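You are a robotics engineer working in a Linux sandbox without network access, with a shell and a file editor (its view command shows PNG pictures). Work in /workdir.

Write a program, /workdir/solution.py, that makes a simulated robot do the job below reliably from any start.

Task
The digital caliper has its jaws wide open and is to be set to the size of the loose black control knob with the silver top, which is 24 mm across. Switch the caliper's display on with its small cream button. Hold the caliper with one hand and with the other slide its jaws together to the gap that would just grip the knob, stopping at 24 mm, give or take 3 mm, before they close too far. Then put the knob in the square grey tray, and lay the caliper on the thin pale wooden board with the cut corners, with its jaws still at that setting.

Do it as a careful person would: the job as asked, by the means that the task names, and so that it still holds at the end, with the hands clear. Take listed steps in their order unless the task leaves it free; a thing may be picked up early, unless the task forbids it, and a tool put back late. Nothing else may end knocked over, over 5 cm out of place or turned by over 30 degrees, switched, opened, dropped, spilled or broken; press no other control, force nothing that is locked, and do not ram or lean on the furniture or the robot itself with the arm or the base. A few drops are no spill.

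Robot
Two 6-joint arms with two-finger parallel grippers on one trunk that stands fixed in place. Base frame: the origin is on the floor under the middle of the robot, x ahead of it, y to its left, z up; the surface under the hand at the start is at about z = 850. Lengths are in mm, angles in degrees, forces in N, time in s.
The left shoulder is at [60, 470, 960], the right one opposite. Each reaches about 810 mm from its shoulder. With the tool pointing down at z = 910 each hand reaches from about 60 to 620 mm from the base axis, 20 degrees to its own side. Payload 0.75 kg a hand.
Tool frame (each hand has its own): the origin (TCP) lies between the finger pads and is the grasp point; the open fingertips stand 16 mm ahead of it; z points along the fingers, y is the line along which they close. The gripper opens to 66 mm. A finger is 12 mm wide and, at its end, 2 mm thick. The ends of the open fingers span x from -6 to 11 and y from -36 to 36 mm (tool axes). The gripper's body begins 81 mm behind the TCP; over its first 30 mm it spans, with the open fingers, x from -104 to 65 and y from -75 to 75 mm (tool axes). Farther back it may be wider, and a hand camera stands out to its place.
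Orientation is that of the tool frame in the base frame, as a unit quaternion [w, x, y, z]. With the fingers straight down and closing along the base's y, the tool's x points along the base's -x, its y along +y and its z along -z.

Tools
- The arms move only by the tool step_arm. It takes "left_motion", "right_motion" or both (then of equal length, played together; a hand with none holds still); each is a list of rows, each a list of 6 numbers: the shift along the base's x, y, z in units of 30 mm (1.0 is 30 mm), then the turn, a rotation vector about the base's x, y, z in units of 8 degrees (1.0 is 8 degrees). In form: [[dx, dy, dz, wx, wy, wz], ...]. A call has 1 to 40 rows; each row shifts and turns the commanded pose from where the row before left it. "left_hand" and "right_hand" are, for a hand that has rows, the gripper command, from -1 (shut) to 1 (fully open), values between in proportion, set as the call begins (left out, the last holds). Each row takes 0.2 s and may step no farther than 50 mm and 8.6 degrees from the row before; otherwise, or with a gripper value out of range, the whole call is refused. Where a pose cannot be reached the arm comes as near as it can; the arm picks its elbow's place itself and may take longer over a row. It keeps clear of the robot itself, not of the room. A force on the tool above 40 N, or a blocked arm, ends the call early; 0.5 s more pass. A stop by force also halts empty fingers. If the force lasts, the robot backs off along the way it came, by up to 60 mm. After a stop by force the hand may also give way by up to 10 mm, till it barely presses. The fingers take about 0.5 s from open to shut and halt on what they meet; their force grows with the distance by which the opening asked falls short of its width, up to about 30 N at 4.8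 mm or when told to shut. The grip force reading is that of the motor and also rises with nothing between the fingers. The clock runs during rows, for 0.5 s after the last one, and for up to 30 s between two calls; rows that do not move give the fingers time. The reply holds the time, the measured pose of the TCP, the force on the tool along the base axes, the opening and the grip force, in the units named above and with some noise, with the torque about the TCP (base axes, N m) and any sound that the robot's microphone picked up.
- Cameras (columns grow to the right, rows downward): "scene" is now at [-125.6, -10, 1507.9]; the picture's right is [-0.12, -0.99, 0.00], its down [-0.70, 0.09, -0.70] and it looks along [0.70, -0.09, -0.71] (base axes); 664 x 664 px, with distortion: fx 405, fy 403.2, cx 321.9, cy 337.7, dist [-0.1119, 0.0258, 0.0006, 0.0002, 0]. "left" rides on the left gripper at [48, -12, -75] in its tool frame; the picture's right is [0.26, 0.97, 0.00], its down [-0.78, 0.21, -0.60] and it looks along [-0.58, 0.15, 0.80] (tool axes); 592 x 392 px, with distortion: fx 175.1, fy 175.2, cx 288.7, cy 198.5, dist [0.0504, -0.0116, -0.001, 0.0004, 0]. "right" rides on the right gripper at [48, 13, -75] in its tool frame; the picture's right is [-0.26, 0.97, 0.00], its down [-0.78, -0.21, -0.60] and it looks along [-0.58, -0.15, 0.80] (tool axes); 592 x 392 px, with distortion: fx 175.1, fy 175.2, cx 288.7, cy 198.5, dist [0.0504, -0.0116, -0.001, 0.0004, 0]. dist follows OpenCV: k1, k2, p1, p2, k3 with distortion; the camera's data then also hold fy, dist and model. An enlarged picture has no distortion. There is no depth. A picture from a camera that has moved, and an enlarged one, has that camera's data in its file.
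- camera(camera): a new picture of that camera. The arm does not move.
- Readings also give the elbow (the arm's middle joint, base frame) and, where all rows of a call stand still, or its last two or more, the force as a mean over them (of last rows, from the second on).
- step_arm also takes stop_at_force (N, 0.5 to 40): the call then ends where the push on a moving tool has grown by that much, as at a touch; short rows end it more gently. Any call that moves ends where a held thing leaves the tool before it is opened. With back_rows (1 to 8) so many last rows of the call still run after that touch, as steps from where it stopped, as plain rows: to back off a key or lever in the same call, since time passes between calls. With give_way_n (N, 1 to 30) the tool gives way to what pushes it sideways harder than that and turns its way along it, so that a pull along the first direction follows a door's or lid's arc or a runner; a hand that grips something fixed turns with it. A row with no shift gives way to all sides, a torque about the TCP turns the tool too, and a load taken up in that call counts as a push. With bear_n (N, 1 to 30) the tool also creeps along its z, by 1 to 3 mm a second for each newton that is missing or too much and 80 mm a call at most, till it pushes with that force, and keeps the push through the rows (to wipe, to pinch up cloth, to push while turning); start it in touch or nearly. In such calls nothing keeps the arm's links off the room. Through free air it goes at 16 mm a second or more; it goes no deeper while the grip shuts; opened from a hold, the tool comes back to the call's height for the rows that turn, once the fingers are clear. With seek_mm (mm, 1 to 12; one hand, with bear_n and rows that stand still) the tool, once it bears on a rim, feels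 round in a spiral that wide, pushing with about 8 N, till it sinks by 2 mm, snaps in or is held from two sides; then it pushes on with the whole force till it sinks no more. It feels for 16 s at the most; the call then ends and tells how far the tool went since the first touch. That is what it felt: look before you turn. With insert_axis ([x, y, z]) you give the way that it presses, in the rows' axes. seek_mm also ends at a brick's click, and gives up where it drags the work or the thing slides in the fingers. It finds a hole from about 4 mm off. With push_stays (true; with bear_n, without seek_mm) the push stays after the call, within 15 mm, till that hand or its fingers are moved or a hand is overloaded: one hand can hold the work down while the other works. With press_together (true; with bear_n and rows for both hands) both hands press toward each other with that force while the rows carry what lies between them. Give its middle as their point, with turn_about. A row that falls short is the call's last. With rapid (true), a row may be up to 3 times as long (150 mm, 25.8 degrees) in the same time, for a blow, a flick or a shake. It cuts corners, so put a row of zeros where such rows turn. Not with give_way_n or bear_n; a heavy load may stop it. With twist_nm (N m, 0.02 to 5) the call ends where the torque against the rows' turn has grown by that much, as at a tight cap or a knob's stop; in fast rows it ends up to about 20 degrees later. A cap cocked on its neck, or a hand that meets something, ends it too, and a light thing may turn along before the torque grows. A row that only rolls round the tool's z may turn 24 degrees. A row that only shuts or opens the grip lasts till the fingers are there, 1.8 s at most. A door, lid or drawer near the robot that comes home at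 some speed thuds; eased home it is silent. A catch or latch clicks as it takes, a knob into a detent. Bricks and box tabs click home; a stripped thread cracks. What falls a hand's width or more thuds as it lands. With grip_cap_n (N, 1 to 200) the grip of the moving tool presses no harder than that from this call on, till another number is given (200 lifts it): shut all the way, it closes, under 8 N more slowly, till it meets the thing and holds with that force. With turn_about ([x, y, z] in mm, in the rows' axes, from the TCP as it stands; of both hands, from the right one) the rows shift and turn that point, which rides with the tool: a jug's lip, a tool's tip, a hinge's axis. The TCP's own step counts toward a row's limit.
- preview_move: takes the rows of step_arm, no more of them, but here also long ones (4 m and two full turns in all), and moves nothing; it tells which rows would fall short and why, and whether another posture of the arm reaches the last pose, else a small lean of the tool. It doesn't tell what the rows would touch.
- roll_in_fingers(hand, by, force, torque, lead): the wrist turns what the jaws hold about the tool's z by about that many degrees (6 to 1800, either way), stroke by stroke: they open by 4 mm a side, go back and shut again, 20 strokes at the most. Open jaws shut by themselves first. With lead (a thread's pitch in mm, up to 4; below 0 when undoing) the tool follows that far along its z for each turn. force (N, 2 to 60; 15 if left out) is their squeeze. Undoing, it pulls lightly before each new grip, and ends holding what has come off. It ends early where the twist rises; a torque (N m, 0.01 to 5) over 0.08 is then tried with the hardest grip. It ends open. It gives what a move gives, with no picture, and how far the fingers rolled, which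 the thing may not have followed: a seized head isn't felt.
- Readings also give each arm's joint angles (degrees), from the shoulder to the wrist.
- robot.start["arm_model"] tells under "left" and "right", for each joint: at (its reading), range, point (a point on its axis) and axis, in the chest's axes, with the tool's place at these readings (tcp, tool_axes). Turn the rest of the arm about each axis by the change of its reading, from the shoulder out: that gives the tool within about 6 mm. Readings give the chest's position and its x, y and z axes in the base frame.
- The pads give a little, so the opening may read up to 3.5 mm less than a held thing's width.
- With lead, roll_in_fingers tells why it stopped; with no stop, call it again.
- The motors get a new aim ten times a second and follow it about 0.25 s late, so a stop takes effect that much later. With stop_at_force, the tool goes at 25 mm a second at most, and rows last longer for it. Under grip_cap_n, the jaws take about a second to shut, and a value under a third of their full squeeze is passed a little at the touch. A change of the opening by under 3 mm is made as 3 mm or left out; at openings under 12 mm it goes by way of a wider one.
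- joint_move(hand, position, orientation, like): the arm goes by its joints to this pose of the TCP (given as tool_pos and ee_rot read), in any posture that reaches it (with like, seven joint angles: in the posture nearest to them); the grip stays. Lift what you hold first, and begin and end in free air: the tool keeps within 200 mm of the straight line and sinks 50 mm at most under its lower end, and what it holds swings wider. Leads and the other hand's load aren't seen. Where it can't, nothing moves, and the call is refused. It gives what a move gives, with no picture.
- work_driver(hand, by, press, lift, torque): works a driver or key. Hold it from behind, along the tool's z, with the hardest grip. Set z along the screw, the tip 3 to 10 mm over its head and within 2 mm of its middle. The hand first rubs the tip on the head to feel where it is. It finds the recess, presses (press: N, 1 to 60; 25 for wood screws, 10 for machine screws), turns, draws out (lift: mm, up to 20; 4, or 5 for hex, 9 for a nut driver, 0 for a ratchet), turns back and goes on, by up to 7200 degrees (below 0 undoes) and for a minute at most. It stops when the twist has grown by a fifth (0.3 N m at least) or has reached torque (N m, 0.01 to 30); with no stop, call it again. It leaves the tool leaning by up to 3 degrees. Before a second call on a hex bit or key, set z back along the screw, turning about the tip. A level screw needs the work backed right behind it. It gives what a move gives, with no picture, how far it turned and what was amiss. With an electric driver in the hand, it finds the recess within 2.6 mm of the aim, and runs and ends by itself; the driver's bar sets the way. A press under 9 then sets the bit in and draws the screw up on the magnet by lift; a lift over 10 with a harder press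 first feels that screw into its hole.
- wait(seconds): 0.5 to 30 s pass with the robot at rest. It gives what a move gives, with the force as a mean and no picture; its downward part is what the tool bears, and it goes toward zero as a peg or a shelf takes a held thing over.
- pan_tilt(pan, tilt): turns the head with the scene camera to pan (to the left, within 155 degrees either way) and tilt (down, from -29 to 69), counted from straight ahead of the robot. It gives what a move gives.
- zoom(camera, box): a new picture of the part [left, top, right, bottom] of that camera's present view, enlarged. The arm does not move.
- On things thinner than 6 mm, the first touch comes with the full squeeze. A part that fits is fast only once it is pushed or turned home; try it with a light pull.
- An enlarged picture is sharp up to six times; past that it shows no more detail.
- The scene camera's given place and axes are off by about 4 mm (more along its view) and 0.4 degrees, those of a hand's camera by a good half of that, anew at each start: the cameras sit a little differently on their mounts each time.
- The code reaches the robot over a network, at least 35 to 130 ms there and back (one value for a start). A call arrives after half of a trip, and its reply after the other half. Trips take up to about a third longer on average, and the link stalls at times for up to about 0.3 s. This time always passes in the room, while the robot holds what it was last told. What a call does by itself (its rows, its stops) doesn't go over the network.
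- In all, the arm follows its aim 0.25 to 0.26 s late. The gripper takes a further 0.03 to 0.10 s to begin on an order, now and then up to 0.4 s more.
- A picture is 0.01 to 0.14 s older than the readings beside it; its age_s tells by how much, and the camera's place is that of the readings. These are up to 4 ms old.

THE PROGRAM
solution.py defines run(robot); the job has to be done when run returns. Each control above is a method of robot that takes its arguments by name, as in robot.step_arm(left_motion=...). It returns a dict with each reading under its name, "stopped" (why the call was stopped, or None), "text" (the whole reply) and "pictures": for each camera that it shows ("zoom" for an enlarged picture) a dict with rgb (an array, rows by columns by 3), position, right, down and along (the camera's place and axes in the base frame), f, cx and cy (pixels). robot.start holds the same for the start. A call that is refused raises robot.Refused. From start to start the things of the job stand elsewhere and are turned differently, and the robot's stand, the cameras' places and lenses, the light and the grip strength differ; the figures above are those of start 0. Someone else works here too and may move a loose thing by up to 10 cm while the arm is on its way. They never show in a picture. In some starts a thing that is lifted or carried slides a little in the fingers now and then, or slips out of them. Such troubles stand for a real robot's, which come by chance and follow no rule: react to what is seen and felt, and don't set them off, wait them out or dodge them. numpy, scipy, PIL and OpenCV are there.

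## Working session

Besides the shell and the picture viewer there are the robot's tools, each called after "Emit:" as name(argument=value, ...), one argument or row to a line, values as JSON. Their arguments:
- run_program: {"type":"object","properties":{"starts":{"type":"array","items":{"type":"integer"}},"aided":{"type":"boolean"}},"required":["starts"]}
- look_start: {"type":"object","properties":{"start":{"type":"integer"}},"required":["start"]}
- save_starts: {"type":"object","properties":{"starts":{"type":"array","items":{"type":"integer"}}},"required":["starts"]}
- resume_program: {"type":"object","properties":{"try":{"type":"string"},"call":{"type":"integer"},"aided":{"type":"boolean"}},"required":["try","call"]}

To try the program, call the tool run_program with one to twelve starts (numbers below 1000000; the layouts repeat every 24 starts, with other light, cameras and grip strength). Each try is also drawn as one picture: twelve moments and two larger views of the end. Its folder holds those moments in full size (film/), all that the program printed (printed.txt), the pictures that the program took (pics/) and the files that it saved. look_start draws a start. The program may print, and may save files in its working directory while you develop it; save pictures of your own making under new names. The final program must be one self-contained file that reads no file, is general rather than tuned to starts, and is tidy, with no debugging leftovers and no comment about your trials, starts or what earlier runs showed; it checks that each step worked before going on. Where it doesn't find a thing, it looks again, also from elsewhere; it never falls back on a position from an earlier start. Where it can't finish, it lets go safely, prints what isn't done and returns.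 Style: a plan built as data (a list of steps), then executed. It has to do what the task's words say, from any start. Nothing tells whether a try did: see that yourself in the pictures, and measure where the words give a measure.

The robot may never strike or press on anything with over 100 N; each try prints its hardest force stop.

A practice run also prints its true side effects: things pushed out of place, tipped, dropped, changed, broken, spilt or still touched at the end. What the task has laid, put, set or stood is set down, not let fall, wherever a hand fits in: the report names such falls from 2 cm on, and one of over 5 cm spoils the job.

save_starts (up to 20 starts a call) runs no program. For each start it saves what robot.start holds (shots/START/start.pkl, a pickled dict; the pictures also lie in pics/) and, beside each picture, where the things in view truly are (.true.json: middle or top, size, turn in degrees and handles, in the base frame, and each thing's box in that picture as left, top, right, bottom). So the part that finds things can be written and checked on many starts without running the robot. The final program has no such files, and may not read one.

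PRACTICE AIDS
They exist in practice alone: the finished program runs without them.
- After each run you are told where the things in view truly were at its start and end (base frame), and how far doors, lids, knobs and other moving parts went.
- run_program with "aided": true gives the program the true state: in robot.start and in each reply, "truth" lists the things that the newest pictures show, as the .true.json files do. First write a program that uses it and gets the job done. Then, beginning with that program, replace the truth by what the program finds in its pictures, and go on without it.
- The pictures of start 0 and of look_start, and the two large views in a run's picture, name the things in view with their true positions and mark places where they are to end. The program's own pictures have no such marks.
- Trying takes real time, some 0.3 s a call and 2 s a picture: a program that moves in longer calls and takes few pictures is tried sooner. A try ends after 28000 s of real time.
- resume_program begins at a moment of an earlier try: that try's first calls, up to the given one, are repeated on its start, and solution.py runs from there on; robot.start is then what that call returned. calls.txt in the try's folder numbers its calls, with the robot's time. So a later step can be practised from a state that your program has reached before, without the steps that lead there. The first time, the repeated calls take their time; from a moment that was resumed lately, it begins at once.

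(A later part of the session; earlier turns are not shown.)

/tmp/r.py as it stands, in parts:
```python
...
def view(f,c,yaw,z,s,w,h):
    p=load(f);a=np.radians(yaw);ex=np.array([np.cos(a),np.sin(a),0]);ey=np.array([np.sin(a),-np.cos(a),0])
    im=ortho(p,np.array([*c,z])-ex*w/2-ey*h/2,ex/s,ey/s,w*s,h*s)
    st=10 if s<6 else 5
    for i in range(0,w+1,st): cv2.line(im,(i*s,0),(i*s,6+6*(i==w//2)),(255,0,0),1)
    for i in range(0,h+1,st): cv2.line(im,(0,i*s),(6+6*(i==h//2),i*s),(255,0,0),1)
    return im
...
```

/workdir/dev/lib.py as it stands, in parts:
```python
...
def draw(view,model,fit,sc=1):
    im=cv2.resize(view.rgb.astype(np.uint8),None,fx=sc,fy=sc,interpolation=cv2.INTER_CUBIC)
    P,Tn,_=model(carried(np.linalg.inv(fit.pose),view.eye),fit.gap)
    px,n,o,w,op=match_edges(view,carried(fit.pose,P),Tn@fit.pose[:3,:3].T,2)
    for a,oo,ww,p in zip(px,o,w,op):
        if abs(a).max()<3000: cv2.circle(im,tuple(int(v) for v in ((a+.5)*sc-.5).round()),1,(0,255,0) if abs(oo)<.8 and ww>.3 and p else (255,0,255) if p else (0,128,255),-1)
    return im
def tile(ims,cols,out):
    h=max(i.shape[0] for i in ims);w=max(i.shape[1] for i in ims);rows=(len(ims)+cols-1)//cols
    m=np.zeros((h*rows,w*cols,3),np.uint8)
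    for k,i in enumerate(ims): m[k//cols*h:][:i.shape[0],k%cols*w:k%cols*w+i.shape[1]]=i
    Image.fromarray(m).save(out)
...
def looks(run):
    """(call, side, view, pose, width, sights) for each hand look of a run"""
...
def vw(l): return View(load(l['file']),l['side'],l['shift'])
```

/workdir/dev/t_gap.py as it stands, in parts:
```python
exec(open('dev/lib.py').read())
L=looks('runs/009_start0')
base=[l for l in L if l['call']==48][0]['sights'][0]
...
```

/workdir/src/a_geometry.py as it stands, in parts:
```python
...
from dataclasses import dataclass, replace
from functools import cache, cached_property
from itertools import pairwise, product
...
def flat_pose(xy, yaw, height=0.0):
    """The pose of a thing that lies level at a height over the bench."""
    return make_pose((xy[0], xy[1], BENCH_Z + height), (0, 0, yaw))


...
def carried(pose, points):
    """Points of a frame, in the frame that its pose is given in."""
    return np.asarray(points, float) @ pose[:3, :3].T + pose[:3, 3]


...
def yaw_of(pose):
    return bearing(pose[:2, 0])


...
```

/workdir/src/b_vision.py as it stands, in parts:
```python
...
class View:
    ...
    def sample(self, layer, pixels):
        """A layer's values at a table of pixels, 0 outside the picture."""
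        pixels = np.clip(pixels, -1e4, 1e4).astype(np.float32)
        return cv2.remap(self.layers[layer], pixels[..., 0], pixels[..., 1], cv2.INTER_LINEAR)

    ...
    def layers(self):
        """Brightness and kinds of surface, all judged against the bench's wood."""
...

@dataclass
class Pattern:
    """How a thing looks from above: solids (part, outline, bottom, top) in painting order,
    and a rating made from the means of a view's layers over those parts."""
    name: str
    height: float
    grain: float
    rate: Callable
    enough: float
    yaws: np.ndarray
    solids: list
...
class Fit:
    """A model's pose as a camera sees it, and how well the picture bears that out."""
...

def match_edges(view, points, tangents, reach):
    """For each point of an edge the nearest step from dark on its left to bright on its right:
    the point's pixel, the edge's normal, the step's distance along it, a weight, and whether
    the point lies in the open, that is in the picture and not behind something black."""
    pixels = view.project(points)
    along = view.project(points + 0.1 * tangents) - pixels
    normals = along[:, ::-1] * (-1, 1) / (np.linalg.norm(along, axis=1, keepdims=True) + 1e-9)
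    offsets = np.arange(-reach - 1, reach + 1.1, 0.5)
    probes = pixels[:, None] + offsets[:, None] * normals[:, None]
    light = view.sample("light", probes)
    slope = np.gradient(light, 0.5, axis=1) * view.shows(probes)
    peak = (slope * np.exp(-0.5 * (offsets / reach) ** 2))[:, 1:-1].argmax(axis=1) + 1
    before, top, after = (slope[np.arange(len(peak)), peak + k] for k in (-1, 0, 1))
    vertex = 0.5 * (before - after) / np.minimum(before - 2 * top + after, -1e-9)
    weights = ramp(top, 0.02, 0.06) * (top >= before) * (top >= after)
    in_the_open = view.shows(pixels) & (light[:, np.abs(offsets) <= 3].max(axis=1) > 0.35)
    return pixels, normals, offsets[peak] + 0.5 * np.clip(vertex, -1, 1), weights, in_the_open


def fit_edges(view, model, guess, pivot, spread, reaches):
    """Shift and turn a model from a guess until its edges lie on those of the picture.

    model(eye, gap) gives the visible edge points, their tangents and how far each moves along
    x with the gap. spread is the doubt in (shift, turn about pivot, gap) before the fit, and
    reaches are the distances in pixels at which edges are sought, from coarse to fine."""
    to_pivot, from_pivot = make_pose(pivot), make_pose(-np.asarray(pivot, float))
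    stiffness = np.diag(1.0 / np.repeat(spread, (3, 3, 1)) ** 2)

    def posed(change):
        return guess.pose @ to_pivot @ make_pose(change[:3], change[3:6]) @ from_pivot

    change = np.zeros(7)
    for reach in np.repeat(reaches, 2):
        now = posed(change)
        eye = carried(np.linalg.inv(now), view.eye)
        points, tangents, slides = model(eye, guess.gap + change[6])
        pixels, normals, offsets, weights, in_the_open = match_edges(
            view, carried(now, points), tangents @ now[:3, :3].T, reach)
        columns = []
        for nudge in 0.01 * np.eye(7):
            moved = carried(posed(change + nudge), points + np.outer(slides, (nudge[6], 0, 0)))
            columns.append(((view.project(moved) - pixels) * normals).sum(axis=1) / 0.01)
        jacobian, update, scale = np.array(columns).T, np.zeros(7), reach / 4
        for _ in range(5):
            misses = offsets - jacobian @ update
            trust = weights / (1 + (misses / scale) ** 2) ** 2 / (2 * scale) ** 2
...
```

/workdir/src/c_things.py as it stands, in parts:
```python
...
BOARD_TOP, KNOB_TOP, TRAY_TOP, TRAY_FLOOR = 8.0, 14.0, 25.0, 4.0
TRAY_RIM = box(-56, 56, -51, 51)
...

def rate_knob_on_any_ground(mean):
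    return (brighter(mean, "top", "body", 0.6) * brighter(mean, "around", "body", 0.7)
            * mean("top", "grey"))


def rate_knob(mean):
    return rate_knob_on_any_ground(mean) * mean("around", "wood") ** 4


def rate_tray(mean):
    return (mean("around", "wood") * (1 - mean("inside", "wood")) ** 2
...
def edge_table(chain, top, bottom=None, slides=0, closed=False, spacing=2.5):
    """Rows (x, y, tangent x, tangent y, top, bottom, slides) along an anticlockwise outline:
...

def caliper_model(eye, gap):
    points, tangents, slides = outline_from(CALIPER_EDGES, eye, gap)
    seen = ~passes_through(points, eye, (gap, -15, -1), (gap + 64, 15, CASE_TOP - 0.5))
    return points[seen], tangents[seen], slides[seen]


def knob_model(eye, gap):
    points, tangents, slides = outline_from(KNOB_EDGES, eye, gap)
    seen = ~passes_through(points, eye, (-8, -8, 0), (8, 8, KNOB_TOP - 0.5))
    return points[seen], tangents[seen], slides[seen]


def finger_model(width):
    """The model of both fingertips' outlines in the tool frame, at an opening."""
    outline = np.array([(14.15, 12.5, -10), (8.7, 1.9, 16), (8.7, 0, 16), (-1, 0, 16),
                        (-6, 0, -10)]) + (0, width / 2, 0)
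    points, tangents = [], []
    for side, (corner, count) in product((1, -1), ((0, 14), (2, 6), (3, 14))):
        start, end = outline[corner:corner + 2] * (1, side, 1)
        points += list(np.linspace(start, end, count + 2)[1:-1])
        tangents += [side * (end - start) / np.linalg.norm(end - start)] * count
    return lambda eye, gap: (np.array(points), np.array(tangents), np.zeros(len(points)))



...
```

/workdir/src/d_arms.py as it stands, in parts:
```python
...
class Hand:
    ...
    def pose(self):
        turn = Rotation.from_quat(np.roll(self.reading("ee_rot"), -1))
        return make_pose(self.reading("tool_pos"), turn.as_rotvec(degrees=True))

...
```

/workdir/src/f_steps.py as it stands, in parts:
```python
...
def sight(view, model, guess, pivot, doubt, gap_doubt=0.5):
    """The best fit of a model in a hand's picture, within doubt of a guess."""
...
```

View /workdir/pics/m.png

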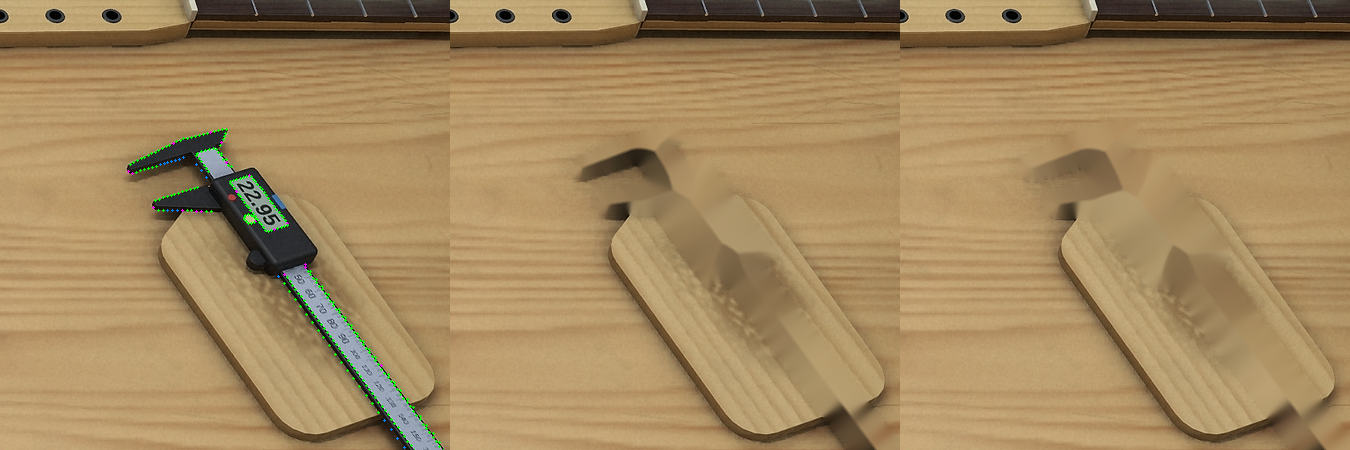

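```bash
cd /workdir; python3 - <<'EOF'
s=open('/workdir/src/b_vision.py').read()
s=s.replace('''def match_edges(view, points, tangents, reach):''','''@dataclass
class Model:
    """The edges of a thing, as steps in one of a view's layers. outline(eye, gap) gives their
    visible points, their tangents, and how far each moves along x with the gap."""
    name: str
    layer: str
    outline: Callable


def match_edges(view, layer, points, tangents, reach):''')
s=s.replace('light = view.sample("light", probes)\n    slope = np.gradient(light,','light = view.sample(layer, probes)\n    slope = np.gradient(light,')
s=s.replace('''    model(eye, gap) gives the visible edge points, their tangents and how far each moves along
    x with the gap. spread is the doubt in (shift, turn about pivot, gap) before the fit, and
    reaches are the distances in pixels at which edges are sought, from coarse to fine."""''','''    spread is the doubt in (shift, turn about pivot, gap) before the fit, and reaches are the
    distances in pixels at which edges are sought, from coarse to fine."""''')
s=s.replace("model(eye, guess.gap + change[6])","model.outline(eye, guess.gap + change[6])")
s=s.replace("view, carried(now, points), tangents","view, model.layer, carried(now, points), tangents")
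open('/workdir/src/b_vision.py','w').write(s)
s=open('/workdir/src/c_things.py').read()
s=s.replace("def caliper_model(","def caliper_outline(").replace("def knob_model(","def knob_outline(")
s=s.replace('''def finger_model(width):''','''CALIPER_MODEL = Model("caliper", "light", caliper_outline)
KNOB_MODEL = Model("knob", "light", knob_outline)
TRAY_MODEL = Model("tray", "wood", partial(
    outline_from, edge_table(TRAY_RIM, TRAY_TOP, TRAY_TOP, closed=True, spacing=4)))


def finger_model(width):''')
s=s.replace("    return lambda eye, gap: (np.array(points), np.array(tangents), np.zeros(len(points)))",'''    edges = np.array(points), np.array(tangents), np.zeros(len(points))
    return Model("fingers", "light", lambda eye, gap: edges)''')
s=s.replace('''def rate_knob_on_any_ground(mean):''','def rate_knob(mean):').replace('''def rate_knob(mean):
    return rate_knob_on_any_ground(mean) * mean("around", "wood") ** 4


''','')
open('/workdir/src/c_things.py','w').write(s)
import re
for f in ('src/e_survey.py','src/f_steps.py'):
    s=open(f).read().replace('caliper_model','CALIPER_MODEL').replace('knob_model','KNOB_MODEL');open(f,'w').write(s)
s=open('src/a_geometry.py').read().replace("cache, cached_property","cache, cached_property, partial");open('src/a_geometry.py','w').write(s)
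s=open('dev/lib.py').read().replace("=model(carried","=model.outline(carried").replace("match_edges(view,carried","match_edges(view,model.layer,carried");open('dev/lib.py','w').write(s)
EOF
cat > dev/t_b.py <<'EOF'
exec(open('dev/lib.py').read())
L=looks('runs/009_start0')
l=[l for l in L if l['call']==85][0];v=vw(l)
ims=[]
for d in ((0,0),(12,-12),(40,0),(0,60),(-70,-50)):
    g=Fit(flat_pose(np.array((482,198))+d,90))
    try:
        f=sight(v,TRAY_MODEL,g,(0,0,20),14)
        print(d,f.pose[:3,3].round(1),yaw_of(f.pose),f.matched,f.support);ims.append(draw(v,TRAY_MODEL,f))
    except Retry as e: print(d,e)
ims=ims[:1]+[np.uint8(np.repeat(v.layers['wood'][...,None],3,2)*255)]
tile(ims,2,'pics/m.png')
EOF
python3 dev/t_b.py
```

```text
(0, 0) [477.3 203.6 849.8] 91.60130853959895 60 0.8571428571428571
(12, -12) [477.3 203.6 849.8] 91.59714574909616 57 0.8142857142857143
(40, 0) the hand doesn't see the thing where it was
(0, 60) the hand doesn't see the thing where it was
(-70, -50) the hand doesn't see the thing where it was
```

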